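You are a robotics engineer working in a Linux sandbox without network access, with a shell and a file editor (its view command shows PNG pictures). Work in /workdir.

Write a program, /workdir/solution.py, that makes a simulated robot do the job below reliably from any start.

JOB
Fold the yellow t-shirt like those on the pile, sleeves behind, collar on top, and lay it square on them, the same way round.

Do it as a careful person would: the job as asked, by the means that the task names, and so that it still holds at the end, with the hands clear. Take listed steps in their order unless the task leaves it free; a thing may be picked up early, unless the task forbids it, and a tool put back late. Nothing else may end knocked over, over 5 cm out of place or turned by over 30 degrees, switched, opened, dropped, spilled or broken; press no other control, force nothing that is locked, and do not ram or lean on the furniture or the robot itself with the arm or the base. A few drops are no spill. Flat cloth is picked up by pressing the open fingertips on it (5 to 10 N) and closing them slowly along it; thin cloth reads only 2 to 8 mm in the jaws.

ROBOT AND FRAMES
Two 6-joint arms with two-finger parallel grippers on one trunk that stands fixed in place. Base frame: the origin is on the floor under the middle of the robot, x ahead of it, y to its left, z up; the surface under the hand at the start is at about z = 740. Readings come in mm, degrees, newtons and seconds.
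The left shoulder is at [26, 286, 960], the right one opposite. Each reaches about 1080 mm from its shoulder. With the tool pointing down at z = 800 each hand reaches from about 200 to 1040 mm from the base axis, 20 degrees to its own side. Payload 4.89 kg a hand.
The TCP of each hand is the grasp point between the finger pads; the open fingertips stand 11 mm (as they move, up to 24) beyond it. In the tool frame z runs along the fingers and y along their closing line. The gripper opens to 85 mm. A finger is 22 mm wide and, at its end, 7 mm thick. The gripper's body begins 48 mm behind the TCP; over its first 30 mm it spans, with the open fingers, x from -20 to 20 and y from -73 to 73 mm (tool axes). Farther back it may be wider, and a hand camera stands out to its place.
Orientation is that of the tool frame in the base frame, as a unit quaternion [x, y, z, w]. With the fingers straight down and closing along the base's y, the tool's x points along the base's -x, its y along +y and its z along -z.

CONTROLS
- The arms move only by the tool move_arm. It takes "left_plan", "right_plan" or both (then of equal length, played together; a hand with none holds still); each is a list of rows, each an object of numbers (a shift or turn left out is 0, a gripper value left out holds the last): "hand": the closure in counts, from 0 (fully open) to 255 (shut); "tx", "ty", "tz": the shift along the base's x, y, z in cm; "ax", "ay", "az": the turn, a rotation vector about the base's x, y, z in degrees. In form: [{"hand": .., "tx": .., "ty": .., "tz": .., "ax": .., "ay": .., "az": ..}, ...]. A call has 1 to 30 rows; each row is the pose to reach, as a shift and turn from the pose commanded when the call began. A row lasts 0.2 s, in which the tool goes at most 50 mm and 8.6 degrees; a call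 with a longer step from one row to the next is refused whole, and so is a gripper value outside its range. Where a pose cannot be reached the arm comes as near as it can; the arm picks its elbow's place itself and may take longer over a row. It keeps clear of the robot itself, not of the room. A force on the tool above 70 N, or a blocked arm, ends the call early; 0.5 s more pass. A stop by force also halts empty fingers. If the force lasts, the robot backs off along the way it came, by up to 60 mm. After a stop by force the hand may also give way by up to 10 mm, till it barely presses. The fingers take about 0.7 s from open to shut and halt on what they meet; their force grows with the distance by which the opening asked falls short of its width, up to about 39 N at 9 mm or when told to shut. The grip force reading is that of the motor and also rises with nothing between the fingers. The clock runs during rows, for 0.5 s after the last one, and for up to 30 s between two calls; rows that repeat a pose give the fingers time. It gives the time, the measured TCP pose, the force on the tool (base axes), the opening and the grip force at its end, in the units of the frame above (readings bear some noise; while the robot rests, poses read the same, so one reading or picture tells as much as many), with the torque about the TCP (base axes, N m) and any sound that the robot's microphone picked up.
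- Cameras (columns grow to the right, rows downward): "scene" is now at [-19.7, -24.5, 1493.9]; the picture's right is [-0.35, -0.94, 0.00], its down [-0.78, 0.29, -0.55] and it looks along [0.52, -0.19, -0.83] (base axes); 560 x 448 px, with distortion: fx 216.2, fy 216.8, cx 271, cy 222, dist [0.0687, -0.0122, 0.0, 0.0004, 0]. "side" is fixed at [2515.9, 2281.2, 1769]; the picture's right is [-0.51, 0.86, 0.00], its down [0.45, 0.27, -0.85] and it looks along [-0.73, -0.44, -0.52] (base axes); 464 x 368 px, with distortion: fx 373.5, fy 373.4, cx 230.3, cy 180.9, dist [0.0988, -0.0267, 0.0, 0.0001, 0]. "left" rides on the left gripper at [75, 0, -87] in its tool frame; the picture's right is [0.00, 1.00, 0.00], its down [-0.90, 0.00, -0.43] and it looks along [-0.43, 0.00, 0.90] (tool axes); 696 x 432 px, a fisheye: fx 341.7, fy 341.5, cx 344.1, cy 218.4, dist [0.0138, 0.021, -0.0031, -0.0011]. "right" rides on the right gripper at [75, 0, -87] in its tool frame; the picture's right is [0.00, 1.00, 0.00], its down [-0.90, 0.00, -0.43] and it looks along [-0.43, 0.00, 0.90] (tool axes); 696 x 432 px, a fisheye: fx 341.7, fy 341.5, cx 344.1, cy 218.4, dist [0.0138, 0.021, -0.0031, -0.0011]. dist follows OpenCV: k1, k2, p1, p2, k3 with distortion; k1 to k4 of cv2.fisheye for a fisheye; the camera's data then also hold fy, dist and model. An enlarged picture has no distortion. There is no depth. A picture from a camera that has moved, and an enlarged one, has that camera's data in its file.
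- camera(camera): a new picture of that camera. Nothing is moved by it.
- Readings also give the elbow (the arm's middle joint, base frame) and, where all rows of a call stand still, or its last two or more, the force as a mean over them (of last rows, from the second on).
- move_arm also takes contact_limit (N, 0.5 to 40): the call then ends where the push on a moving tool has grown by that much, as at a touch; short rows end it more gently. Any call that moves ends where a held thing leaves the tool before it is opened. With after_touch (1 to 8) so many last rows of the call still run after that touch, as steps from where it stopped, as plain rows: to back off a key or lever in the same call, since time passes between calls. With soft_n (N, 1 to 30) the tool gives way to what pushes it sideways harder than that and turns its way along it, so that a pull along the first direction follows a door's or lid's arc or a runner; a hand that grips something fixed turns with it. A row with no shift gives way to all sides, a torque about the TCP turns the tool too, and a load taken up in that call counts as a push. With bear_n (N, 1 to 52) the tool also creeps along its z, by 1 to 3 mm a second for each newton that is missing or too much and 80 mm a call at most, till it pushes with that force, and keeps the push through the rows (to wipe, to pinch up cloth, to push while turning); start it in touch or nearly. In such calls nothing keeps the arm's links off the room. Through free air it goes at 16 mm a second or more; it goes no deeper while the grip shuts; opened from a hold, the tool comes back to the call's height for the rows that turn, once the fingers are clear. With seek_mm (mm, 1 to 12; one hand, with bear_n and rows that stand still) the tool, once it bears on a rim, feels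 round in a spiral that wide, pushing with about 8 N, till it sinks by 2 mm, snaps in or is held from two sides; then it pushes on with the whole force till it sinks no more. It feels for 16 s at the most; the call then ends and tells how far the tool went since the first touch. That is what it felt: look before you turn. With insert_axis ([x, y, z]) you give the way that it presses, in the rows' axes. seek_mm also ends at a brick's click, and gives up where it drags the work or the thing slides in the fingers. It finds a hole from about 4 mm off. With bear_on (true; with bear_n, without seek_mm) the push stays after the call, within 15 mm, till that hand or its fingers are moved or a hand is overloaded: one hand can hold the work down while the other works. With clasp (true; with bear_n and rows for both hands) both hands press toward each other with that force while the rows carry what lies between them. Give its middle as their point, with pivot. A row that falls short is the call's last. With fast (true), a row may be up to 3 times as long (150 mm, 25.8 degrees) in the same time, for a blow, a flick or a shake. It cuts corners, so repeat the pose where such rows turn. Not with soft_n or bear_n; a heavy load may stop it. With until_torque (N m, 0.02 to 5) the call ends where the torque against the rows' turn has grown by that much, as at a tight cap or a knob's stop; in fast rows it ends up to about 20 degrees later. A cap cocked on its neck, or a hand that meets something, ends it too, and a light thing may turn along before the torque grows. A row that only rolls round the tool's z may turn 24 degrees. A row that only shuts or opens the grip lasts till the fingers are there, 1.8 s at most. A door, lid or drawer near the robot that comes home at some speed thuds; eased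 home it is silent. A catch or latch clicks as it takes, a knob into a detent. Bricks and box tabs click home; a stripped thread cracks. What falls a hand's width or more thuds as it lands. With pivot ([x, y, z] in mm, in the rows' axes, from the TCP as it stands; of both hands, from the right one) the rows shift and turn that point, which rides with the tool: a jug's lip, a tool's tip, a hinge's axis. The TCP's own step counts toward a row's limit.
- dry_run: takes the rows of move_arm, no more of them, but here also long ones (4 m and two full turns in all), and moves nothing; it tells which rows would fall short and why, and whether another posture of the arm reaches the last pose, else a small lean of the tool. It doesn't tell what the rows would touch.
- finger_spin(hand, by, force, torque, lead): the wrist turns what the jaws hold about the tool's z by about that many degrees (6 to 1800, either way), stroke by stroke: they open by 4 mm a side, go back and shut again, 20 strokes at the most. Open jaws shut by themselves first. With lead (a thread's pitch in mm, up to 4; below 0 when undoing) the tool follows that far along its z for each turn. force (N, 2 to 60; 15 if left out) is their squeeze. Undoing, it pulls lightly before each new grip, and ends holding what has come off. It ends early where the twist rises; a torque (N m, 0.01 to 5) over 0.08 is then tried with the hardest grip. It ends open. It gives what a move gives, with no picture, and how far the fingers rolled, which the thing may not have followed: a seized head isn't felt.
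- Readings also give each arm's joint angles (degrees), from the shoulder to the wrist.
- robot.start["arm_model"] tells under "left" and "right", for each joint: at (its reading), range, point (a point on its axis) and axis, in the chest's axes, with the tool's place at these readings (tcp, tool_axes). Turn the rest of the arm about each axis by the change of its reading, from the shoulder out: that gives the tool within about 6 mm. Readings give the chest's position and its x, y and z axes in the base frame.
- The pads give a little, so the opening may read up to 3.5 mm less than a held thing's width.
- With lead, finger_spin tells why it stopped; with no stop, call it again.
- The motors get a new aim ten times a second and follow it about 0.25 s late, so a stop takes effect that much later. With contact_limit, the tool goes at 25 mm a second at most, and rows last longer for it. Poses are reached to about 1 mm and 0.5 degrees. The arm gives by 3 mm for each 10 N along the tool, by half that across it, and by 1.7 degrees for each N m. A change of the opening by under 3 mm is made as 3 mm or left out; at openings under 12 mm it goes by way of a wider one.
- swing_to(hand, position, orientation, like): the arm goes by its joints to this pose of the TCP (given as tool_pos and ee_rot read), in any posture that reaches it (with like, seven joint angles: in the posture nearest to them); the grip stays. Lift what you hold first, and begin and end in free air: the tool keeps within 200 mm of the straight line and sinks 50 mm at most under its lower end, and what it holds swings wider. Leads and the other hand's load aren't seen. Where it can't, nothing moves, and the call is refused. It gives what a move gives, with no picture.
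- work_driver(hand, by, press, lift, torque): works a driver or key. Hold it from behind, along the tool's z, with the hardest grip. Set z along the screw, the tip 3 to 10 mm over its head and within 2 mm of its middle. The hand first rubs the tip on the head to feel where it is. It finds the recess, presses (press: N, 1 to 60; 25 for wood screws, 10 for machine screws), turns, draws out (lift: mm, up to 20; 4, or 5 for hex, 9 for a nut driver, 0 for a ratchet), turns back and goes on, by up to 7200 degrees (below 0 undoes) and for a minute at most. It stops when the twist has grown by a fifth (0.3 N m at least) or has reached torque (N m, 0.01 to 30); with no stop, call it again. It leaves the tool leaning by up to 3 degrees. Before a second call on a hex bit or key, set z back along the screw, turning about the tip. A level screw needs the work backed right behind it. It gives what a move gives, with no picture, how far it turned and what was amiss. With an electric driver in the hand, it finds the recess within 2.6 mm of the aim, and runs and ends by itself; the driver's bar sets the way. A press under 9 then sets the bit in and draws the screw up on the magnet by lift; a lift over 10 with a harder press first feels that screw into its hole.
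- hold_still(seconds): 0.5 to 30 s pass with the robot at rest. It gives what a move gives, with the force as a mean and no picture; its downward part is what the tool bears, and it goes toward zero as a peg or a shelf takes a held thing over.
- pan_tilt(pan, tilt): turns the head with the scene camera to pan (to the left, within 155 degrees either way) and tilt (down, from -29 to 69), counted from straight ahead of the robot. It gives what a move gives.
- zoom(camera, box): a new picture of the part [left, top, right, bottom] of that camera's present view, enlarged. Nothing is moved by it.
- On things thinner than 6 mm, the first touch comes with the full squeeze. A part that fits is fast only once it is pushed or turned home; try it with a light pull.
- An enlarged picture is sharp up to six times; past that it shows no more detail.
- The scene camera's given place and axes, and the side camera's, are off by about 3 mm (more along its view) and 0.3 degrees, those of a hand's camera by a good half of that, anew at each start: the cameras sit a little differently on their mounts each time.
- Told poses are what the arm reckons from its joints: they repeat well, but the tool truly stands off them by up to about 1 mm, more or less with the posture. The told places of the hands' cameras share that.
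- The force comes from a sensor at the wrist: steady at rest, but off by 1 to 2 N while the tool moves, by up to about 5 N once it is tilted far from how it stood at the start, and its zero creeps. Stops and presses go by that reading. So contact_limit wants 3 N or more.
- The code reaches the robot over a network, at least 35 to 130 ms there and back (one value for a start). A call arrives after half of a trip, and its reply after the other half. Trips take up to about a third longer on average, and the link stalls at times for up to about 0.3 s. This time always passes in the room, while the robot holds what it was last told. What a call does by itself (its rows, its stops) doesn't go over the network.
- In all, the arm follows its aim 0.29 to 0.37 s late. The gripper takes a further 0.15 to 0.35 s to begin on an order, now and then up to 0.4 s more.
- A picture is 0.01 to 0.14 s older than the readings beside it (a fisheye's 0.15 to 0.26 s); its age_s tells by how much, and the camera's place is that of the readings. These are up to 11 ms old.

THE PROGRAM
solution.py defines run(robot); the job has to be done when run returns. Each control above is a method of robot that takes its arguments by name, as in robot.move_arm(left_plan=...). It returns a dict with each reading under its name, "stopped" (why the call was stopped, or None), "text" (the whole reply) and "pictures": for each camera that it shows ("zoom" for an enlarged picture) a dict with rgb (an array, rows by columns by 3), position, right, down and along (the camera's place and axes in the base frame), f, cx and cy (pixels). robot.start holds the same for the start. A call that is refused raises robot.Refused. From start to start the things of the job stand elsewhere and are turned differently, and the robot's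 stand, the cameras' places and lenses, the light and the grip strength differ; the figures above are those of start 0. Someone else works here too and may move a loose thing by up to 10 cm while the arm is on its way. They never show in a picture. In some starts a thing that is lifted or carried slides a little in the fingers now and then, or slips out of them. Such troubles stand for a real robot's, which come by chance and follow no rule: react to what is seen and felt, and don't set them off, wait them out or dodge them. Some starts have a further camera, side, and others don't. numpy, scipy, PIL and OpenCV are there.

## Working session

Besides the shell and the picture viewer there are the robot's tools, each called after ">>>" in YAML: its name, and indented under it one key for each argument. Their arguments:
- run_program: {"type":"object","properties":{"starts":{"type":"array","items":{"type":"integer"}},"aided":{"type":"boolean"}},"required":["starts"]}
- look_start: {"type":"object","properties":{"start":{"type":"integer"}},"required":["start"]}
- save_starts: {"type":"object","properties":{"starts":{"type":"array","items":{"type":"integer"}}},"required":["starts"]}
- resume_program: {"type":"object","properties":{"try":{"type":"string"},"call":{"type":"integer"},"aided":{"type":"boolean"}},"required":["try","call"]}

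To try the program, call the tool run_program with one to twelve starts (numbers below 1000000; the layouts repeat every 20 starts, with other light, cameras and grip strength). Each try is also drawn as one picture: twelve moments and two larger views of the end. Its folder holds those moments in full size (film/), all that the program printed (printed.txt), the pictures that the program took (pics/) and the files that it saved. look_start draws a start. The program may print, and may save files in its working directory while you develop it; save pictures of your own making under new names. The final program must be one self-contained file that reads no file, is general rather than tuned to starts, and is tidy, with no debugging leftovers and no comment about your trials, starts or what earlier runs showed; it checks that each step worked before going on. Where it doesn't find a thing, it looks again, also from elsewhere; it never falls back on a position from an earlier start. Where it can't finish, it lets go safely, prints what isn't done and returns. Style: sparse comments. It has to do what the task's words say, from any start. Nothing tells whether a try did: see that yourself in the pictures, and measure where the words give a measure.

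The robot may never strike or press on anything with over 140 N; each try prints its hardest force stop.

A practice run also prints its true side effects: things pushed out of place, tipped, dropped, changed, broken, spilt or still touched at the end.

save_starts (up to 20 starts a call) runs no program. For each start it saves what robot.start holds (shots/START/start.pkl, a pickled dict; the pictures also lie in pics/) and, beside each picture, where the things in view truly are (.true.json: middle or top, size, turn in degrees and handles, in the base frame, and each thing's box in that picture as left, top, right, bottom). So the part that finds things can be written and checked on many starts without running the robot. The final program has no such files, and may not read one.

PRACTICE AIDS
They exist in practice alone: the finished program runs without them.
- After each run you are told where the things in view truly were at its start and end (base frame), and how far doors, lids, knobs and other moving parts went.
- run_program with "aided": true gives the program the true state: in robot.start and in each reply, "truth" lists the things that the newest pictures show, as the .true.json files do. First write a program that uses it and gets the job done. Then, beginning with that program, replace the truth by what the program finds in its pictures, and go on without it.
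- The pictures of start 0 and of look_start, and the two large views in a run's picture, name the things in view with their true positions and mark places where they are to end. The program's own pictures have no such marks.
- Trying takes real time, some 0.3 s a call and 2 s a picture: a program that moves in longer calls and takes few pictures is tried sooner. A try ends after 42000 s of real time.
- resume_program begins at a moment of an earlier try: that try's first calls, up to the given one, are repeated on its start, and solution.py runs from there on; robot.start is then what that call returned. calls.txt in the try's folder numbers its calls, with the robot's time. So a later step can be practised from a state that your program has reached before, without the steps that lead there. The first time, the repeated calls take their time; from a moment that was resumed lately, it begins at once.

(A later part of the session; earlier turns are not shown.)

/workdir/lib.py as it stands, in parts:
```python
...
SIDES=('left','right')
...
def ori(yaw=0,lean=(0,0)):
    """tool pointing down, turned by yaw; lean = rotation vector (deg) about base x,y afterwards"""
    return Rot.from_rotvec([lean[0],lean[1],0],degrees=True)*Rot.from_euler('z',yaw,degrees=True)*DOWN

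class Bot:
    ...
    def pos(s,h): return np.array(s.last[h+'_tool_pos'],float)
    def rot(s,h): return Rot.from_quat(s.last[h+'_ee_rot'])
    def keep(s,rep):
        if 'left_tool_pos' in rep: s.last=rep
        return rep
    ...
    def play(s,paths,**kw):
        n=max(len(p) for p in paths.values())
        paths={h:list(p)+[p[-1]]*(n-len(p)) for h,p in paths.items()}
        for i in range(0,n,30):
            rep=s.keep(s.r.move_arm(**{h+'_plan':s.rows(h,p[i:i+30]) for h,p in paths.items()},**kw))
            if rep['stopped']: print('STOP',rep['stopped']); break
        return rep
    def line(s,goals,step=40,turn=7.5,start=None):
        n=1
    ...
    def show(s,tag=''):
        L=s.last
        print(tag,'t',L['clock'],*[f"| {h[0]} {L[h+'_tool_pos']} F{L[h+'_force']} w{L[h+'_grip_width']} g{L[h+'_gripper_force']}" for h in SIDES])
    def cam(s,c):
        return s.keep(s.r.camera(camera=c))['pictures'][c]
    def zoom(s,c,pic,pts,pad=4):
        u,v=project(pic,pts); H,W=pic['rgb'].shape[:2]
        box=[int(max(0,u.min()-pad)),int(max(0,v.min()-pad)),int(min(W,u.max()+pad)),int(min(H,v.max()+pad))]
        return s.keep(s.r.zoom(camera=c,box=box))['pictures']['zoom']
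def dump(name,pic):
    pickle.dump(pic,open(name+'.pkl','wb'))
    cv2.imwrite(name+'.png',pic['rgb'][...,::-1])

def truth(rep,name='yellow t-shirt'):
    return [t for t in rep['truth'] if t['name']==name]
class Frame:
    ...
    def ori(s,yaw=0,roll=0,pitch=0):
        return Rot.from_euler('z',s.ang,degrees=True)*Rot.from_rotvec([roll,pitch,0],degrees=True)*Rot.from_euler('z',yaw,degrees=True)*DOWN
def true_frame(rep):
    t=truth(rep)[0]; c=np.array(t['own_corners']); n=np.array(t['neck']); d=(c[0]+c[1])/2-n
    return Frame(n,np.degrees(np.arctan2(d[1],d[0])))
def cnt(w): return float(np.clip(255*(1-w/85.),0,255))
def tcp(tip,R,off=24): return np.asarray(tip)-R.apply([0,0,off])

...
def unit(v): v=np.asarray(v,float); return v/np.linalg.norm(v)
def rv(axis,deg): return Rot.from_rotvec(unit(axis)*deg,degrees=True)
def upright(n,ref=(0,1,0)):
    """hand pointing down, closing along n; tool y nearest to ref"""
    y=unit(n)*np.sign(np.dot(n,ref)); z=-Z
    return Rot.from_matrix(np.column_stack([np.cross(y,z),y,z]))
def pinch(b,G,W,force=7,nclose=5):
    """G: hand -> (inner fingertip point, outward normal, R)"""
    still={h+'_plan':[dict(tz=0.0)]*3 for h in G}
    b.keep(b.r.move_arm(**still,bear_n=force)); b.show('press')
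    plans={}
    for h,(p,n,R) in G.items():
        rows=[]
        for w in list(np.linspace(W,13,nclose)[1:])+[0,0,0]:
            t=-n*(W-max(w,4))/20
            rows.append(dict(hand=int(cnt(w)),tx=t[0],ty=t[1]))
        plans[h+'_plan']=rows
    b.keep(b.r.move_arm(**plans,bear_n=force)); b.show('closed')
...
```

View /workdir/v/a.png

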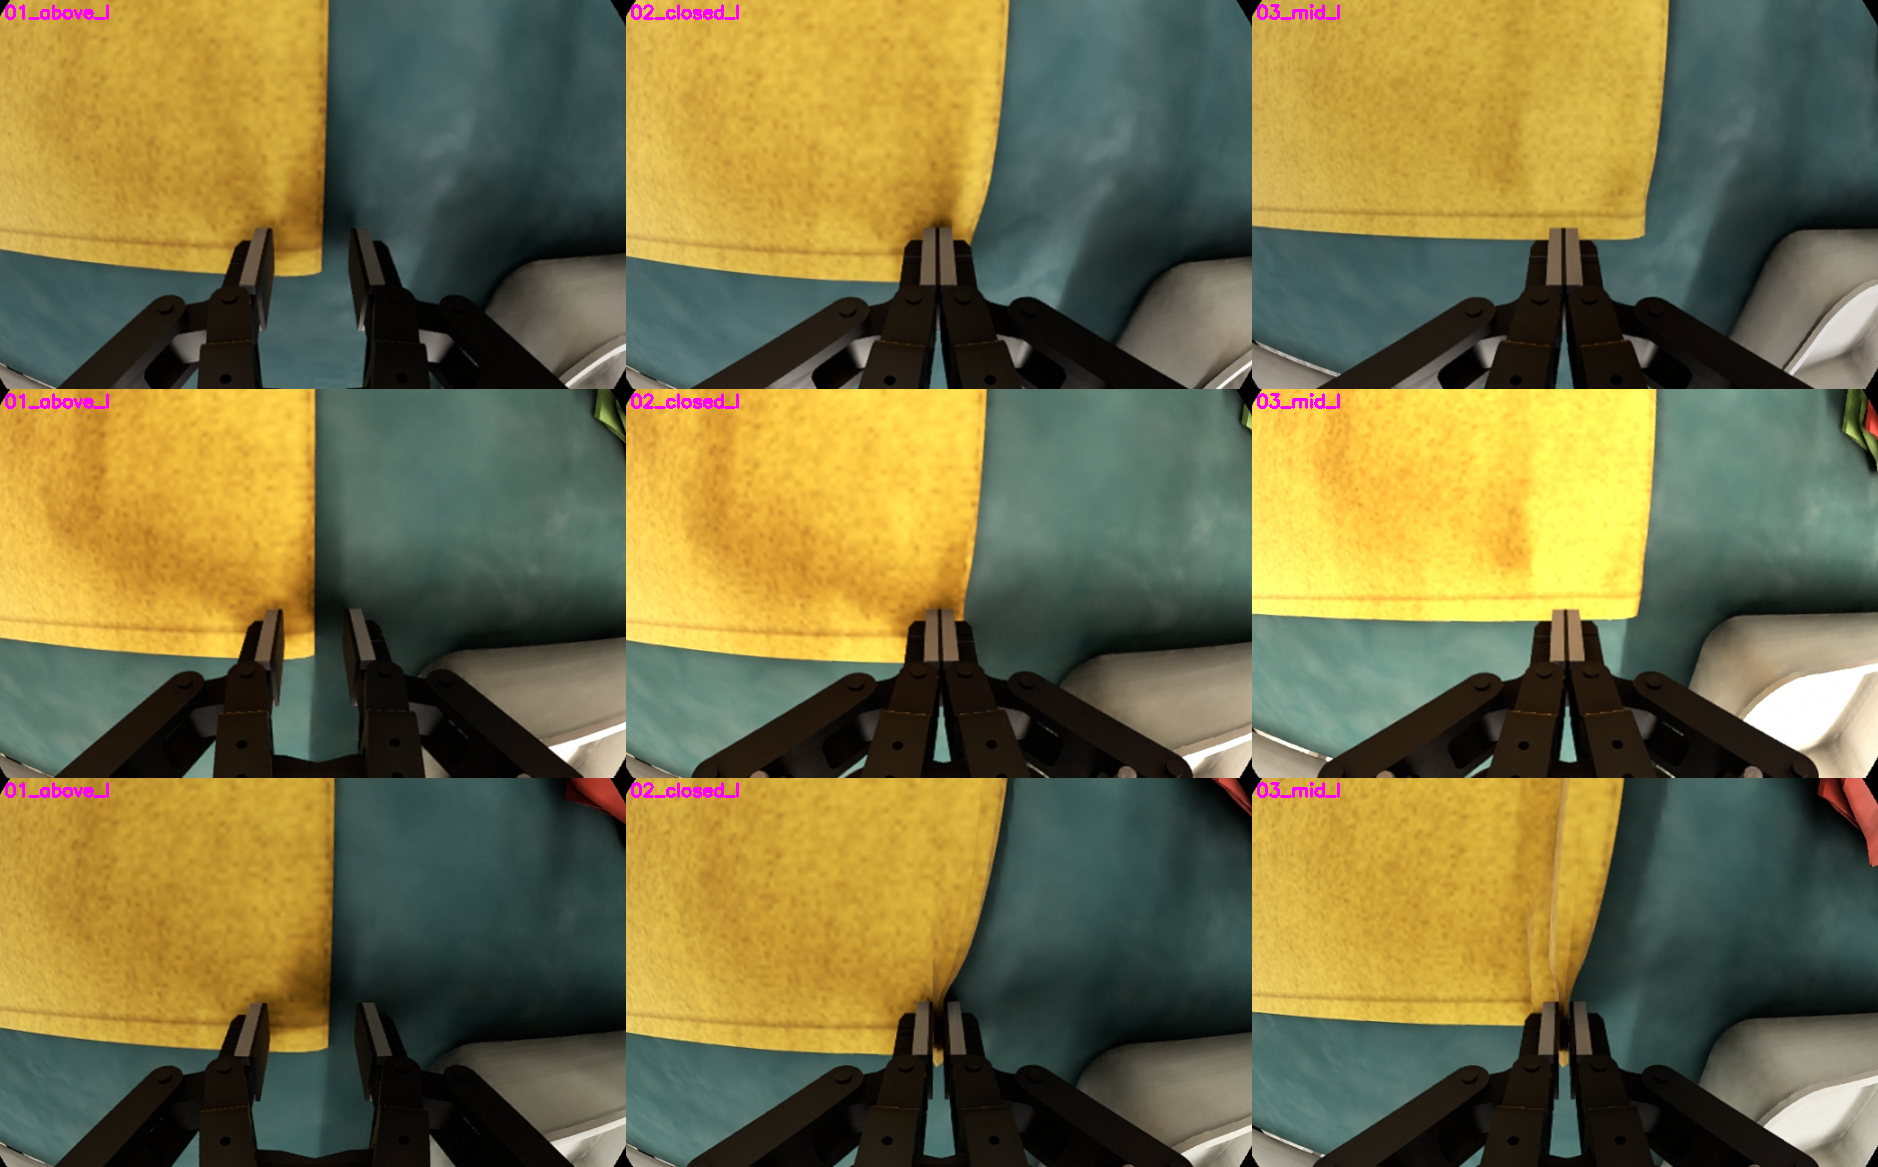

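View /workdir/v/b.png

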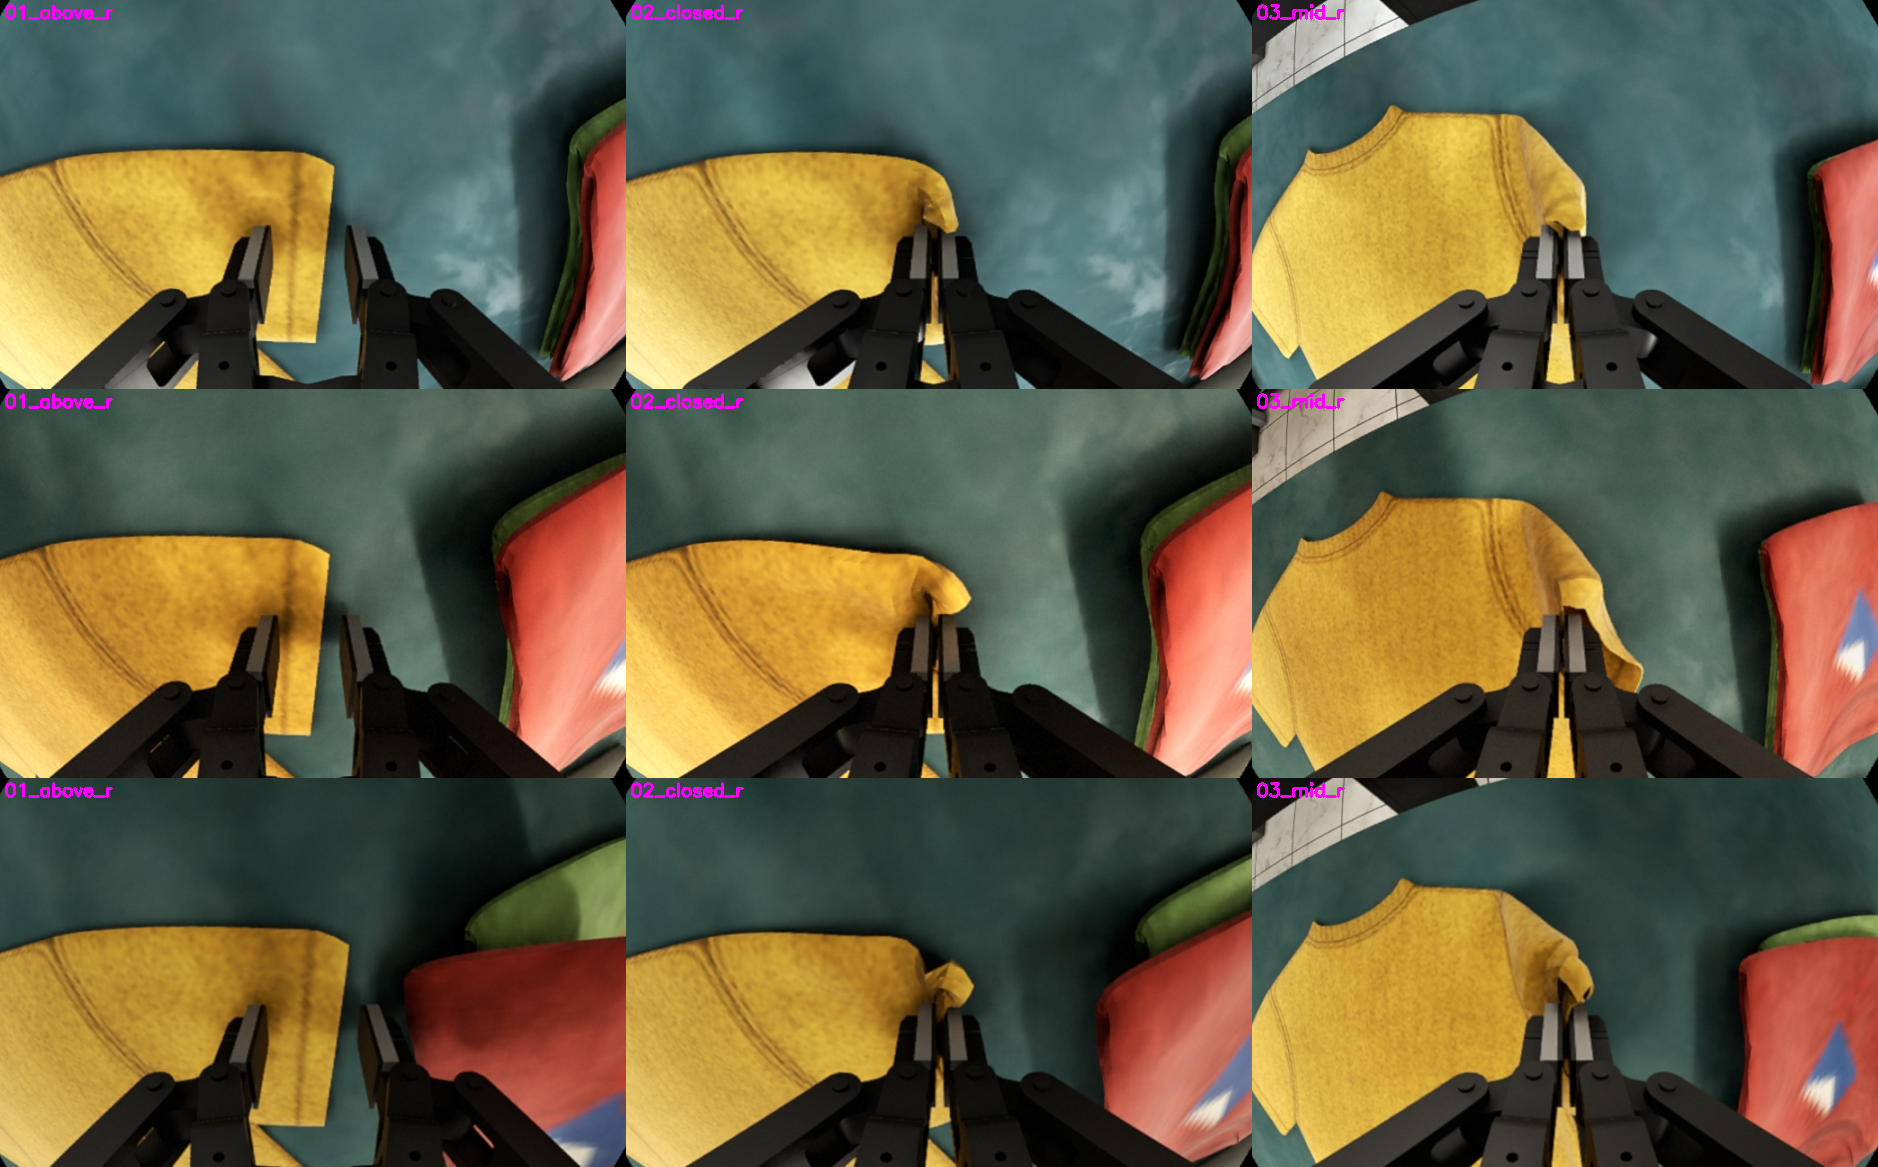

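```bash
cd /workdir; python3 - <<'E'
s=open('lib.py').read()
s=s.replace('''        for i in range(0,n,30):
            rep=s.keep(s.r.move_arm(**{h+'_plan':s.rows(h,p[i:i+30]) for h,p in paths.items()},**kw))
            if rep['stopped']: print('STOP',rep['stopped']); break
        return rep
''','''        fine={h:[] for h in paths}; at={h:(s.pos(h),s.rot(h),None) for h in paths}
        for i in range(n):
            seg=s.line({h:paths[h][i] for h in paths},48,8.2,start=at)
            for h in paths: fine[h]+=seg[h]; at[h]=paths[h][i]
        paths=fine; n=len(fine[h])
        for i in range(0,n,30):
            rep=s.keep(s.r.move_arm(**{h+'_plan':s.rows(h,p[i:i+30]) for h,p in paths.items()},**kw))
            err={h:round(float(np.linalg.norm(s.pos(h)-p[i:i+30][-1][0])),1) for h,p in paths.items()}
            if max(err.values())>4 or rep['stopped']: print('SHORT',err,rep['stopped'],rep['text'].split('clock')[0],'|',rep['text'].split('head pan')[-1])
            if rep['stopped']: break
        return rep
''')
s=s[:s.index('def pinch(b')]
s+='''
def pinch(b,G):
    """G: hand -> dict(n, W, force, steps, keep)"""
    force=max(g['force'] for g in G.values())
    b.keep(b.r.move_arm(**{h+'_plan':[dict(tz=0.0)]*3 for h in G},bear_n=force)); b.show('press')
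    plans={}
    for h,g in G.items():
        rows=[]; W=g['W']
        for w in list(np.linspace(W,13,g['steps']+1)[1:])+[0,0,0]:
            t=-g['n']*(W-max(w,4))/20*g['keep']
            rows.append(dict(hand=int(cnt(w)),tx=t[0],ty=t[1]))
        plans[h+'_plan']=rows
    b.keep(b.r.move_arm(**plans,bear_n=force)); b.show('closed')
def fold_path(p,R0,o,axis,t,zend,lean,yaw,allow=8,hgt=0.8):
    out=np.cross(Z,axis)
    if (p-o)@out<0: axis=-axis; out=-out
    r=(p-o)@out; foot=p-r*out; th=np.pi*t
    tip=foot+out*(r*np.cos(th)+allow*t)+Z*(hgt*r*np.sin(th)+zend*t)
    return tip,rv(axis,lean*np.clip((t-.3)/.7,0,1))*rv(Z,yaw*t)*R0
'''
open('lib.py','w').write(s)
E
cat > ids.py <<'E'
import pickle
print('IDS=',{pickle.load(open(f'shots/{i}/start.pkl','rb'))['left_tool_pos'][0]:i for i in range(20)})
E
python3 ids.py >> lib.py
cat > e4.py <<'E'
def V(d,W,force=7,steps=4,keep=1,tilt=0,s=0.36,skew=0): return dict(d=d,W=W,force=force,steps=steps,keep=keep,tilt=tilt,s=s,skew=skew)
VAR={0:(V(28,40),V(28,40,keep=0)),1:(V(28,40,tilt=4),V(20,32,tilt=5)),5:(V(34,30),V(34,30,keep=0)),6:(V(44,40),V(44,40,keep=0)),
 12:(V(28,40,steps=9),V(28,40,force=4)),13:(V(28,40,s=0.55),V(28,40,s=0.75)),14:(V(36,48),V(36,48,tilt=4)),16:(V(28,40,force=11),V(28,40,tilt=10)),
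 17:(V(34,30,s=0.55),V(26,22,s=0.55)),19:(V(28,40,s=0.15),V(20,32,tilt=12,s=0.55)),9:(V(16,36,skew=90,s=0.3,keep=0),V(16,36,skew=90,s=0.55,keep=0)),11:(V(24,34,tilt=20,s=.5),V(28,40,tilt=30,s=.5))}
def run(robot):
    b=Bot(robot); F=true_frame(robot.start); VV=VAR[IDS[robot.start['left_tool_pos'][0]]]; print(VV)
    robot.pan_tilt(pan=0,tilt=55); s=b.cam('scene')
    k=[0]
    def snap(tag,hands=True):
        b.show(tag); k[0]+=1
        if not hands: dump(f'{k[0]:02d}_{tag}_z',b.zoom('scene',s,[F(-40,-280),F(-40,280),F(460,-280,60),F(460,280,60)]))
        if hands:
            for h,nm in zip((ha,hb),'ab'): dump(f'{k[0]:02d}_{tag}_{nm}',b.cam(h))
    for sg,(ha,hb),v in ((1,('left','right'),VV[0]),(-1,('right','left'),VV[1])):
        nA=sg*F.v; nB=0.48*F.u+0.877*sg*F.v
        eB=F(88+97*v['s'],sg*(258-53*v['s']),2)
        G={}
        for h,e,n,yaw in ((ha,F(415,sg*166,2),nA,0),(hb,eB,nB,sg*57)):
            g=dict(v); g.update(p=e-v['d']*n,yaw=yaw)
            if v['skew']:
                n=rv(Z,90*sg).apply(n); g['c']=g['p']; g['n']=n; g['R']=upright(n,(-sg,0,0)); g['yaw']=0
            else:
                g['c']=g['p']+n*v['W']/2; g['n']=n; g['R']=rv(np.cross(Z,n),v['tilt'])*upright(n)
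                if not v['keep']: g['p']=g['c']-2*n
            G[h]=g
        up=np.sin(np.radians(v['tilt']))*(v['W']/2+7)
        at=lambda z:{h:(tcp(g['c']+Z*(z+up),g['R'],23),g['R'],cnt(g['W'])) for h,g in G.items()}
        b.play({h:[at(z)[h] for z in (120,75,35,10,4)] for h in G})
        snap('above')
        pinch(b,G); snap('closed')
        P={h:[] for h in G}
        for t in np.linspace(0,1,17)[1:]:
            for h,g in G.items():
                sh=0 if (v['keep'] or v['skew']) else v['W']/2
                R0=rv(np.cross(Z,g['n']),-v['tilt']*min(1,3*t))*g['R']
                tip,Rt=fold_path(g['p'],R0,F(0,sg*(92+sh),2),F.u,t,13 if (h==ha or sg>0) else 19,45,g['yaw'])
                P[h].append((tcp(tip,Rt),Rt,255))
        b.play(P); snap('laid')
        Q={}
        for h in G:
            p,R,_=P[h][-1]; back=-R.apply(Z); flat=unit(back*[1,1,0])
            Q[h]=[(p+Z*2,R,cnt(16))]*2+[(p+flat*s_+Z*z_,R,cnt(16)) for s_,z_ in ((8,4),(16,5),(26,8),(36,20),(45,50))]
        b.play(Q); snap('out')
        b.play({h:[(b.pos(h)+Z*60,b.rot(h),None),(F(300,260*m,250),ori(0),0)] for h,m in zip(SIDES,(1,-1))}); snap('end',False)
        rep=b.last; t=truth(rep)[0]; c=np.array(t['own_corners']); print(t)
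        if sg==1:
            dd=c[1]-c[2]; a=np.degrees(np.arctan2(dd[1],dd[0]))-np.degrees(np.arctan2(86,347)); F=Frame((0,0),a); F=Frame(c[1]-F(435,-166.5),a)
E
cat lib.py e4.py > solution.py
```

```text
(no output)
```

>>> run_program:
  starts: [0,1,5,6,12,13,14,16,17,19,9,11]
  aided: true

```text
start 0: the program ran to its end; ended at 27 s after 32 calls; force stops 0; side effects: none; picture: runs/006_start0/film.png
truly, at the start (base frame, mm): yellow t-shirt middle [528.0, -148.0, 742.0], its own corners (two of the hem, then the upper outer ends) [[755.0, 24.0, 742.0], [763.0, -309.0, 742.0], [420.0, -403.0, 743.0], [407.0, 101.0, 743.0]], the middle of its top edge [325.0, -153.0, 742.0], 100% lying open; jam jar middle [543.0, -509.0, 773.0], turned -90.0 degrees; folded t-shirt middle [514.0, 293.0, 771.0], turned -93.0 degrees; folded t-shirt middle [524.0, 293.0, 750.0], turned -95.0 degrees; jam jar middle [543.0, -595.0, 773.0], turned -90.0 degrees; jam jar middle [464.0, -552.0, 773.0], turned -90.0 degrees; jam jar middle [543.0, -681.0, 773.0], turned -90.0 degrees; jam jar middle [464.0, -638.0, 773.0], turned -90.0 degrees; jar clip middle [388.0, -514.0, 760.0], turned -84.0 degrees; washing basket middle [790.0, 265.0, 777.0], turned -88.0 degrees; jar clip middle [388.0, -610.0, 760.0], turned -94.0 degrees
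truly, at the end (base frame, mm): yellow t-shirt middle [531.0, -176.0, 745.0], its own corners (two of the hem, then the upper outer ends) [[758.0, -109.0, 756.0], [764.0, -303.0, 742.0], [420.0, -396.0, 742.0], [408.0, -182.0, 747.0]], the middle of its top edge [328.0, -145.0, 742.0], 78% lying open; jam jar middle [543.0, -509.0, 773.0], turned -90.0 degrees; folded t-shirt middle [514.0, 293.0, 771.0], turned -93.0 degrees; jam jar middle [543.0, -595.0, 773.0], turned -90.0 degrees; jam jar middle [464.0, -552.0, 773.0], turned -90.0 degrees; folded t-shirt middle [524.0, 293.0, 750.0], turned -95.0 degrees; washing basket middle [790.0, 265.0, 777.0], turned -88.0 degrees; jar clip middle [388.0, -514.0, 760.0], turned -84.0 degrees; jam jar middle [464.0, -638.0, 773.0], turned -90.0 degrees; jam jar middle [543.0, -681.0, 773.0], turned -90.0 degrees; jar clip middle [388.0, -610.0, 760.0], turned -94.0 degrees; jar clip middle [309.0, -562.0, 760.0], turned -97.0 degrees
.5, -0.4, -0.9] w16.4 g0.1
SHORT {'left': 281.9, 'right': 331.2} None  | , tilt: [0.0, 55.0]
end t 15.7 | l [734.6, -83.3, 825.7] F[-1.8, 0.5, -0.1] w16.0 g0.1 | r [434.2, -164.2, 877.8] F[1.1, 0.4, -1.6] w16.4 g0.1
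{'name': 'yellow t-shirt', 'centre': [531.0, -176.0, 745.0], 'corners': [[311.0, -91.0, 742.0], [420.0, -396.0, 742.0], [764.0, -303.0, 742.0], [757.0, -49.0, 752.0]], 'top_z': 783.0, 'own_corners': [[758.0, -109.0, 756.0], [764.0, -303.0, 742.0], [420.0, -396.0, 742.0], [408.0, -182.0, 747.0]], 'lies_open': 0.78, 'neck': [328.0, -145.0, 742.0]}
SHORT {'right': 276.6, 'left': 316.4} stopped in row 4 (left hand): the arm was blocked (arm near the other arm); the commanded pose is now the measured one  | , tilt: [0.0, 55.0]
stops so far: 1
stopped in row 4 (left hand): the arm was blocked (arm near the other arm); the commanded pose is now the measured one
above t 17.1 | l [665.4, -154.6, 839.1] F[-1.5, 0.2, 0.0] w40.0 g0.2 | r [509.9, -196.4, 879.0] F[1.2, 0.1, -0.9] w40.3 g0.0
press t 18.6 | l [665.9, -150.1, 830.6] F[-0.9, 0.0, 0.4] w40.0 g0.1 | r [509.3, -193.1, 872.9] F[0.8, -0.5, -0.8] w40.3 g0.0
closed t 21.3 | l [665.8, -147.1, 820.7] F[-1.4, 0.5, 0.6] w0.0 g31.5 | r [509.4, -187.4, 863.0] F[0.7, -1.0, -0.4] w0.0 g29.8
closed t 21.3 | l [665.8, -147.1, 820.7] F[-1.4, 0.5, 0.6] w0.0 g31.5 | r [509.4, -187.4, 863.0] F[0.7, -1.0, -0.4] w0.0 g29.8
SHORT {'right': 213.5, 'left': 201.6} None  | , tilt: [0.0, 55.0]
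stops so far: 1
laid t 22.6 | l [637.4, -172.9, 809.6] F[34.2, 5.3, -12.5] w0.0 g31.3 | r [543.4, -207.1, 850.1] F[-34.8, -5.6, 12.1] w0.0 g29.9
SHORT {'right': 207.2, 'left': 214.0} stopped in row 1 (left hand): the arm was blocked (hand on the other arm); the commanded pose is now the measured one  | , tilt: [0.0, 55.0]
stops so far: 2
stopped in row 1 (left hand): the arm was blocked (hand on the other arm); the commanded pose is now the measured one
out t 23.5 | l [636.0, -172.6, 810.1] F[1.4, 0.3, 0.7] w6.5 g0.0 | r [543.4, -207.6, 849.5] F[-1.3, -0.5, -1.9] w16.0 g0.9
end t 27.1 | l [621.8, 119.7, 989.1] F[-0.2, 0.1, 0.0] w84.8 g0.0 | r [630.8, -399.2, 990.7] F[0.8, 0.1, 0.9] w85.1 g0.1
{'name': 'yellow t-shirt', 'centre': [531.0, -176.0, 745.0], 'corners': [[311.0, -91.0, 742.0], [420.0, -396.0, 742.0], [764.0, -303.0, 742.0], [757.0, -49.0, 752.0]], 'top_z': 783.0, 'own_corners': [[758.0, -109.0, 756.0], [764.0, -303.0, 742.0], [420.0, -396.0, 742.0], [408.0, -182.0, 747.0]], 'lies_open': 0.78, 'neck': [328.0, -145.0, 742.0]}

start 1: the program ran to its end; ended at 27 s after 32 calls; force stops 2, the hardest at 99 N; side effects: none; picture: runs/006_start1/film.png
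truly, at the start (base frame, mm): yellow t-shirt middle [609.0, -91.0, 742.0], its own corners (two of the hem, then the upper outer ends) [[825.0, 96.0, 742.0], [854.0, -236.0, 742.0], [517.0, -352.0, 743.0], [472.0, 151.0, 743.0]], the middle of its top edge [407.0, -109.0, 742.0], 100% lying open; jam jar middle [643.0, -459.0, 773.0], turned -90.0 degrees; jam jar middle [564.0, -502.0, 773.0], turned -90.0 degrees; jam jar middle [643.0, -545.0, 773.0], turned -90.0 degrees; jar clip middle [488.0, -464.0, 760.0], turned -84.0 degrees; jam jar middle [564.0, -588.0, 773.0], turned -90.0 degrees; jar clip middle [488.0, -560.0, 760.0], turned -94.0 degrees; folded t-shirt middle [470.0, 354.0, 771.0], turned -87.0 degrees; jam jar middle [643.0, -631.0, 773.0], turned -90.0 degrees; folded t-shirt middle [481.0, 359.0, 750.0], turned -90.0 degrees; jar clip middle [409.0, -512.0, 760.0], turned -97.0 degrees; jar clip middle [488.0, -656.0, 760.0], turned -81.0 degrees; jar clip middle [409.0, -608.0, 760.0], turned -87.0 degrees; washing basket middle [890.0, 315.0, 777.0], turned -88.0 degrees
truly, at the end (base frame, mm): yellow t-shirt middle [614.0, -113.0, 744.0], its own corners (two of the hem, then the upper outer ends) [[827.0, -15.0, 751.0], [852.0, -223.0, 742.0], [522.0, -346.0, 742.0], [520.0, -145.0, 754.0]], the middle of its top edge [411.0, -103.0, 742.0], 79% lying open; jam jar middle [643.0, -459.0, 773.0], turned -90.0 degrees; jam jar middle [643.0, -545.0, 773.0], turned -90.0 degrees; jam jar middle [564.0, -502.0, 773.0], turned -90.0 degrees; washing basket middle [890.0, 315.0, 777.0], turned -88.0 degrees; folded t-shirt middle [470.0, 354.0, 771.0], turned -87.0 degrees; jar clip middle [488.0, -464.0, 760.0], turned -84.0 degrees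; folded t-shirt middle [481.0, 359.0, 750.0], turned -90.0 degrees; jam jar middle [564.0, -588.0, 773.0], turned -90.0 degrees; jam jar middle [643.0, -631.0, 773.0], turned -90.0 degrees; jar clip middle [488.0, -560.0, 760.0], turned -94.0 degrees; jar clip middle [409.0, -512.0, 760.0], turned -97.0 degrees
66.0, 'own_corners': [[833.0, -19.0, 751.0], [858.0, -230.0, 742.0], [520.0, -347.0, 742.0], [521.0, -145.0, 755.0]], 'lies_open': 0.81, 'neck': [411.0, -103.0, 742.0]}
SHORT {'right': 257.5, 'left': 282.0} None  | , tilt: [0.1, 55.1]
above t 17.7 | l [713.8, -106.9, 837.2] F[28.6, -2.9, 7.0] w32.0 g0.1 | r [624.5, -142.4, 885.9] F[-29.7, 2.9, -9.1] w32.0 g0.2
press t 19.4 | l [721.1, -106.8, 840.7] F[28.7, 9.3, -16.0] w32.0 g0.0 | r [628.2, -142.8, 885.2] F[-29.6, -10.8, 15.4] w32.0 g0.0
closed t 21.5 | l [713.0, -96.6, 828.8] F[27.8, 0.3, 14.6] w0.0 g20.6 | r [624.1, -128.0, 878.4] F[-28.4, -0.8, -14.5] w0.0 g21.5
closed t 21.5 | l [713.0, -96.6, 828.8] F[27.8, 0.3, 14.6] w0.0 g20.6 | r [624.1, -128.0, 878.4] F[-28.4, -0.8, -14.5] w0.0 g21.5
SHORT {'right': 219.7, 'left': 189.9} stopped in row 2 (left hand): the force on the tool passed its limit at 96 N (the readings are from after the stop) (hand on the other arm); the commanded pose is now the measured one  | , tilt: [0.1, 55.1]
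stops so far: 1, the hardest at 96 N
stopped in row 2 (left hand): the force on the tool passed its limit at 96 N (the readings are from after the stop) (hand on the other arm); the commanded pose is now the measured one
laid t 22.8 | l [699.4, -103.9, 786.8] F[3.7, -1.2, 2.2] w0.0 g19.8 | r [628.9, -135.3, 861.0] F[1.3, -0.4, -0.4] w0.0 g21.4
SHORT {'right': 211.2, 'left': 210.6} stopped in row 3 (left hand): the force on the tool passed its limit at 99 N (the readings are from after the stop) (hand on the other arm); the commanded pose is now the measured one  | , tilt: [0.0, 55.1]
stops so far: 2, the hardest at 99 N
stopped in row 3 (left hand): the force on the tool passed its limit at 99 N (the readings are from after the stop) (hand on the other arm); the commanded pose is now the measured one
out t 24.3 | l [699.6, -96.1, 792.9] F[0.9, 0.3, 1.4] w12.9 g1.5 | r [625.1, -123.7, 845.7] F[-0.4, 0.3, 0.6] w15.8 g0.1
SHORT {'left': 11.6, 'right': 2.1} None  | , tilt: [0.1, 55.1]
stops so far: 2, the hardest at 99 N
end t 27.1 | l [686.3, 182.3, 978.5] F[0.1, 0.1, 0.0] w84.8 g0.1 | r [730.3, -335.7, 988.8] F[0.6, -0.6, -0.1] w85.1 g0.0
{'name': 'yellow t-shirt', 'centre': [614.0, -113.0, 744.0], 'corners': [[403.0, -31.0, 742.0], [522.0, -346.0, 742.0], [852.0, -223.0, 742.0], [825.0, 39.0, 751.0]], 'top_z': 766.0, 'own_corners': [[827.0, -15.0, 751.0], [852.0, -223.0, 742.0], [522.0, -346.0, 742.0], [520.0, -145.0, 754.0]], 'lies_open': 0.79, 'neck': [411.0, -103.0, 742.0]}

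start 5: the program ran to its end; ended at 29 s after 32 calls; force stops 1, the hardest at 98 N; side effects: none; picture: runs/006_start5/film.png
truly, at the start (base frame, mm): yellow t-shirt middle [540.0, 2.0, 742.0], its own corners (two of the hem, then the upper outer ends) [[758.0, 185.0, 742.0], [783.0, -147.0, 742.0], [444.0, -259.0, 743.0], [407.0, 245.0, 743.0]], the middle of its top edge [338.0, -14.0, 742.0], 100% lying open; jam jar middle [593.0, -359.0, 773.0], turned -90.0 degrees; jar clip middle [438.0, -364.0, 760.0], turned -84.0 degrees; jam jar middle [514.0, -402.0, 773.0], turned -90.0 degrees; folded t-shirt middle [546.0, 440.0, 771.0], turned -88.0 degrees; folded t-shirt middle [556.0, 444.0, 750.0], turned -91.0 degrees; jam jar middle [593.0, -445.0, 773.0], turned -90.0 degrees; jar clip middle [359.0, -412.0, 760.0], turned -97.0 degrees; jar clip middle [438.0, -460.0, 760.0], turned -94.0 degrees; washing basket middle [840.0, 415.0, 777.0], turned -88.0 degrees; jam jar middle [514.0, -488.0, 773.0], turned -90.0 degrees; jam jar middle [593.0, -531.0, 773.0], turned -90.0 degrees
truly, at the end (base frame, mm): yellow t-shirt middle [544.0, -26.0, 745.0], its own corners (two of the hem, then the upper outer ends) [[765.0, 58.0, 762.0], [784.0, -142.0, 742.0], [444.0, -253.0, 742.0], [418.0, -38.0, 757.0]], the middle of its top edge [341.0, -8.0, 742.0], 78% lying open; jam jar middle [593.0, -359.0, 773.0], turned -90.0 degrees; jar clip middle [438.0, -364.0, 760.0], turned -84.0 degrees; jam jar middle [514.0, -402.0, 773.0], turned -90.0 degrees; jam jar middle [593.0, -445.0, 773.0], turned -90.0 degrees; jar clip middle [359.0, -412.0, 760.0], turned -97.0 degrees; jar clip middle [438.0, -460.0, 760.0], turned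 -94.0 degrees; jam jar middle [514.0, -488.0, 773.0], turned -90.0 degrees
0.0
{'name': 'yellow t-shirt', 'centre': [544.0, -26.0, 745.0], 'corners': [[335.0, 64.0, 743.0], [444.0, -253.0, 742.0], [784.0, -142.0, 742.0], [765.0, 107.0, 742.0]], 'top_z': 768.0, 'own_corners': [[765.0, 58.0, 762.0], [784.0, -142.0, 742.0], [444.0, -253.0, 742.0], [418.0, -38.0, 757.0]], 'lies_open': 0.78, 'neck': [341.0, -8.0, 742.0]}
SHORT {'right': 232.7, 'left': 263.3} None  | , tilt: [0.0, 55.1]
above t 19.3 | l [655.6, -61.2, 861.3] F[26.7, 7.9, -7.3] w29.5 g0.0 | r [562.5, -101.7, 885.6] F[-27.3, -9.1, 6.3] w30.5 g0.0
press t 21.0 | l [651.6, -56.4, 853.0] F[24.1, -1.0, 5.4] w29.5 g0.1 | r [561.5, -98.0, 880.0] F[-24.4, 0.5, -6.5] w30.5 g0.1
closed t 23.8 | l [651.8, -48.1, 838.6] F[26.0, 3.6, 0.3] w0.0 g22.3 | r [562.2, -90.6, 865.7] F[-27.3, -5.0, -1.3] w0.0 g22.5
closed t 23.8 | l [651.8, -48.1, 838.6] F[26.0, 3.6, 0.3] w0.0 g22.3 | r [562.2, -90.6, 865.7] F[-27.3, -5.0, -1.3] w0.0 g22.5
SHORT {'right': 221.7, 'left': 220.2} stopped in row 1 (left hand): the arm was blocked (hand on the other arm); the commanded pose is now the measured one  | , tilt: [0.0, 55.1]
stops so far: 1
stopped in row 1 (left hand): the arm was blocked (hand on the other arm); the commanded pose is now the measured one
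laid t 24.8 | l [651.1, -48.4, 838.6] F[3.6, 1.0, -0.6] w0.0 g22.4 | r [562.7, -90.6, 865.8] F[-4.7, -2.1, -0.8] w0.0 g22.3
SHORT {'right': 215.9, 'left': 213.8} None  | , tilt: [0.0, 55.1]
stops so far: 1
out t 27.0 | l [630.3, -44.6, 802.1] F[52.8, -30.7, 27.0] w16.1 g0.1 | r [555.5, -77.7, 839.4] F[-53.9, 30.3, -27.1] w16.3 g1.5
SHORT {'left': 329.5, 'right': 200.7} stopped in row 4 (right hand): the force on the tool passed its limit at 98 N (the readings are from after the stop) (hand on the other arm); the commanded pose is now the measured one  | , tilt: [0.0, 55.1]
stops so far: 2, the hardest at 98 N
stopped in row 4 (right hand): the force on the tool passed its limit at 98 N (the readings are from after the stop) (hand on the other arm); the commanded pose is now the measured one
end t 28.6 | l [629.9, -29.4, 860.9] F[42.5, -1.7, -33.9] w65.5 g0.1 | r [561.9, -81.8, 921.0] F[-48.6, 2.4, 37.2] w56.9 g0.0
{'name': 'yellow t-shirt', 'centre': [544.0, -26.0, 745.0], 'corners': [[335.0, 64.0, 743.0], [444.0, -253.0, 742.0], [784.0, -142.0, 742.0], [765.0, 107.0, 742.0]], 'top_z': 768.0, 'own_corners': [[765.0, 58.0, 762.0], [784.0, -142.0, 742.0], [444.0, -253.0, 742.0], [418.0, -38.0, 757.0]], 'lies_open': 0.78, 'neck': [341.0, -8.0, 742.0]}

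start 6: the program ran to its end; ended at 40 s after 32 calls; force stops 0; side effects: none; picture: runs/006_start6/film.png
truly, at the start (base frame, mm): yellow t-shirt middle [487.0, 15.0, 742.0], its own corners (two of the hem, then the upper outer ends) [[707.0, 196.0, 742.0], [729.0, -137.0, 742.0], [389.0, -245.0, 743.0], [356.0, 259.0, 743.0]], the middle of its top edge [285.0, 2.0, 742.0], 100% lying open; washing basket middle [790.0, 415.0, 777.0], turned -88.0 degrees; folded t-shirt middle [484.0, 438.0, 771.0], turned -94.0 degrees; folded t-shirt middle [494.0, 437.0, 750.0], turned -97.0 degrees; jam jar middle [543.0, -359.0, 773.0], turned -90.0 degrees; jam jar middle [464.0, -402.0, 773.0], turned -90.0 degrees; jar clip middle [388.0, -364.0, 760.0], turned -84.0 degrees; jam jar middle [543.0, -445.0, 773.0], turned -90.0 degrees; jam jar middle [464.0, -488.0, 773.0], turned -90.0 degrees; jar clip middle [388.0, -460.0, 760.0], turned -94.0 degrees; jar clip middle [309.0, -412.0, 760.0], turned -97.0 degrees
truly, at the end (base frame, mm): yellow t-shirt middle [493.0, 1.0, 748.0], its own corners (two of the hem, then the upper outer ends) [[722.0, 54.0, 758.0], [720.0, -39.0, 764.0], [363.0, 8.0, 764.0], [369.0, -34.0, 752.0]], the middle of its top edge [293.0, -6.0, 742.0], 53% lying open; jam jar middle [543.0, -359.0, 773.0], turned -90.0 degrees; folded t-shirt middle [484.0, 438.0, 771.0], turned -94.0 degrees; folded t-shirt middle [494.0, 437.0, 750.0], turned -97.0 degrees; jam jar middle [464.0, -402.0, 773.0], turned -90.0 degrees; jam jar middle [543.0, -445.0, 773.0], turned -90.0 degrees; jar clip middle [388.0, -364.0, 760.0], turned -84.0 degrees; washing basket middle [790.0, 415.0, 777.0], turned -88.0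 degrees; jam jar middle [464.0, -488.0, 773.0], turned -90.0 degrees; jam jar middle [543.0, -531.0, 773.0], turned -90.0 degrees; jar clip middle [388.0, -460.0, 760.0], turned -94.0 degrees; jar clip middle [309.0, -412.0, 760.0], turned -97.0 degrees; jar clip middle [388.0, -556.0, 760.0], turned -81.0 degrees
: 0, 's': 0.36, 'skew': 0}, {'d': 44, 'W': 40, 'force': 7, 'steps': 4, 'keep': 0, 'tilt': 0, 's': 0.36, 'skew': 0})
above t 4.5 | l [689.9, 170.4, 768.5] F[0.0, -0.4, 0.2] w39.9 g0.0 | r [381.9, 226.3, 769.4] F[-0.1, -0.9, -0.1] w40.3 g0.0
press t 6.0 | l [690.0, 169.7, 764.5] F[-1.8, 0.0, 8.0] w40.3 g1.2 | r [382.2, 226.5, 764.7] F[0.0, -1.0, 9.3] w40.7 g1.4
closed t 8.1 | l [691.2, 152.1, 766.8] F[0.7, 1.7, 6.3] w4.6 g12.1 | r [375.1, 211.0, 766.5] F[0.4, 1.8, 7.7] w4.2 g6.5
closed t 8.1 | l [691.2, 152.1, 766.8] F[0.7, 1.7, 6.3] w4.6 g12.1 | r [375.1, 211.0, 766.5] F[0.4, 1.8, 7.7] w4.2 g6.5
laid t 12.2 | l [696.2, 81.1, 769.1] F[-0.2, -2.0, -3.2] w4.2 g9.5 | r [387.9, -17.8, 769.1] F[0.4, -1.1, 0.9] w4.2 g5.2
out t 14.4 | l [698.1, 36.9, 821.2] F[-0.3, -1.8, -3.7] w16.0 g0.0 | r [390.4, -61.8, 821.2] F[0.4, -0.2, -1.2] w16.0 g0.2
end t 17.1 | l [567.7, 279.7, 990.0] F[0.0, 0.3, 0.0] w85.1 g0.0 | r [601.2, -238.3, 990.1] F[0.6, 0.2, -0.7] w85.1 g0.0
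{'name': 'yellow t-shirt', 'centre': [489.0, -13.0, 745.0], 'corners': [[286.0, 90.0, 747.0], [384.0, -238.0, 742.0], [727.0, -134.0, 742.0], [710.0, 127.0, 742.0]], 'top_z': 767.0, 'own_corners': [[715.0, 72.0, 763.0], [727.0, -134.0, 742.0], [384.0, -238.0, 742.0], [365.0, -20.0, 760.0]], 'lies_open': 0.78, 'neck': [287.0, 10.0, 742.0]}
above t 20.9 | l [406.4, -201.9, 769.4] F[-0.1, 0.1, 0.4] w40.3 g0.1 | r [705.8, -110.3, 769.0] F[-0.2, -0.7, 0.3] w39.9 g0.1
press t 22.3 | l [406.8, -202.0, 764.9] F[-1.4, -0.1, 8.9] w40.7 g1.4 | r [706.4, -109.7, 764.3] F[-1.7, -0.7, 6.7] w40.3 g1.3
closed t 30.6 | l [407.1, -202.2, 766.6] F[0.4, 1.7, 8.3] w3.0 g41.9 | r [706.5, -109.9, 766.2] F[0.1, 1.1, 7.4] w4.9 g12.4
closed t 30.6 | l [407.1, -202.2, 766.6] F[0.4, 1.7, 8.3] w3.0 g41.9 | r [706.5, -109.9, 766.2] F[0.1, 1.1, 7.4] w4.9 g12.4
laid t 34.7 | l [393.6, 17.3, 774.9] F[1.7, 3.0, 3.3] w2.7 g41.9 | r [701.8, -43.8, 769.6] F[-0.5, 0.1, 1.4] w4.6 g10.1
out t 37.0 | l [391.7, 61.8, 827.5] F[1.6, 2.9, 2.3] w16.0 g0.1 | r [699.6, 1.3, 821.2] F[-0.3, 0.4, 0.4] w16.3 g0.0
end t 39.8 | l [570.6, 284.6, 990.7] F[0.0, 0.3, 0.0] w85.1 g0.1 | r [597.4, -235.0, 990.2] F[0.5, 0.8, -0.5] w85.1 g0.1
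{'name': 'yellow t-shirt', 'centre': [493.0, 1.0, 748.0], 'corners': [[291.0, 74.0, 748.0], [301.0, -86.0, 748.0], [725.0, -80.0, 742.0], [718.0, 111.0, 742.0]], 'top_z': 774.0, 'own_corners': [[722.0, 54.0, 758.0], [720.0, -39.0, 764.0], [363.0, 8.0, 764.0], [369.0, -34.0, 752.0]], 'lies_open': 0.53, 'neck': [293.0, -6.0, 742.0]}

start 12: the program ran to its end; ended at 26 s after 32 calls; force stops 2, the hardest at 81 N; side effects: none; picture: runs/006_start12/film.png
truly, at the start (base frame, mm): yellow t-shirt middle [544.0, -67.0, 742.0], its own corners (two of the hem, then the upper outer ends) [[755.0, 126.0, 742.0], [793.0, -205.0, 742.0], [459.0, -330.0, 743.0], [401.0, 171.0, 743.0]], the middle of its top edge [343.0, -90.0, 742.0], 100% lying open; washing basket middle [840.0, 365.0, 777.0], turned -88.0 degrees; jam jar middle [593.0, -409.0, 773.0], turned -90.0 degrees; jam jar middle [593.0, -495.0, 773.0], turned -90.0 degrees; folded t-shirt middle [422.0, 374.0, 771.0], turned -98.0 degrees; folded t-shirt middle [432.0, 371.0, 750.0], turned -100.0 degrees; jam jar middle [514.0, -452.0, 773.0], turned -90.0 degrees; jam jar middle [593.0, -581.0, 773.0], turned -90.0 degrees; jam jar middle [514.0, -538.0, 773.0], turned -90.0 degrees; jar clip middle [438.0, -414.0, 760.0], turned -84.0 degrees; jar clip middle [438.0, -510.0, 760.0], turned -94.0 degrees
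truly, at the end (base frame, mm): yellow t-shirt middle [550.0, -96.0, 745.0], its own corners (two of the hem, then the upper outer ends) [[769.0, -3.0, 758.0], [794.0, -201.0, 742.0], [460.0, -327.0, 742.0], [438.0, -134.0, 747.0]], the middle of its top edge [344.0, -86.0, 742.0], 78% lying open; jam jar middle [593.0, -409.0, 773.0], turned -90.0 degrees; jar clip middle [438.0, -414.0, 760.0], turned -84.0 degrees; jam jar middle [514.0, -452.0, 773.0], turned -90.0 degrees; jam jar middle [593.0, -495.0, 773.0], turned -90.0 degrees; jar clip middle [359.0, -462.0, 760.0], turned -97.0 degrees; jar clip middle [438.0, -510.0, 760.0], turned -94.0 degrees; jam jar middle [514.0, -538.0, 773.0], turned -90.0 degrees; jam jar middle [593.0, -581.0, 773.0], turned -90.0 degrees
774.0, 'own_corners': [[769.0, -3.0, 758.0], [794.0, -201.0, 742.0], [460.0, -327.0, 742.0], [438.0, -134.0, 747.0]], 'lies_open': 0.78, 'neck': [344.0, -86.0, 742.0]}
SHORT {'right': 219.5, 'left': 270.1} None  | , tilt: [0.0, 54.9]
above t 18.8 | l [655.8, -104.2, 841.3] F[33.2, 18.2, -16.0] w40.3 g0.1 | r [578.6, -152.4, 861.4] F[-34.3, -17.4, 13.8] w39.2 g0.1
press t 20.3 | l [651.5, -102.3, 836.2] F[29.9, 4.3, 4.0] w40.3 g0.1 | r [577.5, -151.4, 858.9] F[-31.1, -4.8, -5.1] w39.5 g0.2
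closed t 22.4 | l [643.2, -87.0, 834.2] F[33.7, 8.2, 2.7] w0.0 g17.3 | r [571.6, -135.0, 857.9] F[-34.3, -8.7, -4.5] w0.0 g18.5
closed t 22.4 | l [643.2, -87.0, 834.2] F[33.7, 8.2, 2.7] w0.0 g17.3 | r [571.6, -135.0, 857.9] F[-34.3, -8.7, -4.5] w0.0 g18.5
SHORT {'right': 212.7, 'left': 209.2} stopped in row 2 (left hand): the force on the tool passed its limit at 81 N (the readings are from after the stop) (hand on the other arm); the commanded pose is now the measured one  | , tilt: [0.0, 54.9]
stops so far: 1, the hardest at 81 N
stopped in row 2 (left hand): the force on the tool passed its limit at 81 N (the readings are from after the stop) (hand on the other arm); the commanded pose is now the measured one
laid t 23.5 | l [641.9, -94.0, 823.6] F[0.0, 1.0, -0.6] w0.0 g0.1 | r [573.1, -142.6, 850.2] F[-0.2, -0.5, -2.1] w0.0 g18.4
SHORT {'right': 210.0, 'left': 215.7} None  | , tilt: [0.0, 54.9]
stops so far: 1, the hardest at 81 N
out t 24.8 | l [633.8, -84.0, 802.9] F[53.0, -2.1, -7.5] w16.0 g0.1 | r [570.7, -132.5, 833.9] F[-54.1, 2.2, 6.9] w16.0 g0.1
SHORT {'left': 280.9, 'right': 196.4} stopped in row 4 (left hand): the force on the tool passed its limit at 73 N (the readings are from after the stop) (hand on the other arm); the commanded pose is now the measured one  | , tilt: [0.0, 54.9]
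stops so far: 2, the hardest at 81 N
stopped in row 4 (left hand): the force on the tool passed its limit at 73 N (the readings are from after the stop) (hand on the other arm); the commanded pose is now the measured one
end t 26.3 | l [622.3, -52.4, 882.3] F[-2.9, 8.0, 4.8] w47.9 g1.9 | r [595.7, -151.1, 902.0] F[2.3, -3.9, -7.4] w78.7 g0.0
{'name': 'yellow t-shirt', 'centre': [550.0, -96.0, 745.0], 'corners': [[335.0, -14.0, 745.0], [460.0, -327.0, 742.0], [794.0, -201.0, 742.0], [763.0, 53.0, 752.0]], 'top_z': 774.0, 'own_corners': [[769.0, -3.0, 758.0], [794.0, -201.0, 742.0], [460.0, -327.0, 742.0], [438.0, -134.0, 747.0]], 'lies_open': 0.78, 'neck': [344.0, -86.0, 742.0]}

start 13: the program ran to its end; ended at 25 s after 32 calls; force stops 3, the hardest at 109 N; side effects: none; picture: runs/006_start13/film.png
truly, at the start (base frame, mm): yellow t-shirt middle [589.0, -148.0, 742.0], its own corners (two of the hem, then the upper outer ends) [[804.0, 40.0, 742.0], [835.0, -292.0, 742.0], [498.0, -409.0, 743.0], [451.0, 93.0, 743.0]], the middle of its top edge [387.0, -166.0, 742.0], 100% lying open; jam jar middle [593.0, -509.0, 773.0], turned -90.0 degrees; jam jar middle [593.0, -595.0, 773.0], turned -90.0 degrees; jam jar middle [514.0, -552.0, 773.0], turned -90.0 degrees; folded t-shirt middle [499.0, 282.0, 771.0], turned -88.0 degrees; folded t-shirt middle [510.0, 287.0, 750.0], turned -90.0 degrees; washing basket middle [840.0, 265.0, 777.0], turned -88.0 degrees; jar clip middle [438.0, -514.0, 760.0], turned -84.0 degrees; jam jar middle [593.0, -681.0, 773.0], turned -90.0 degrees; jam jar middle [514.0, -638.0, 773.0], turned -90.0 degrees; jar clip middle [438.0, -610.0, 760.0], turned -94.0 degrees; jar clip middle [359.0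, -562.0, 760.0], turned -97.0 degrees
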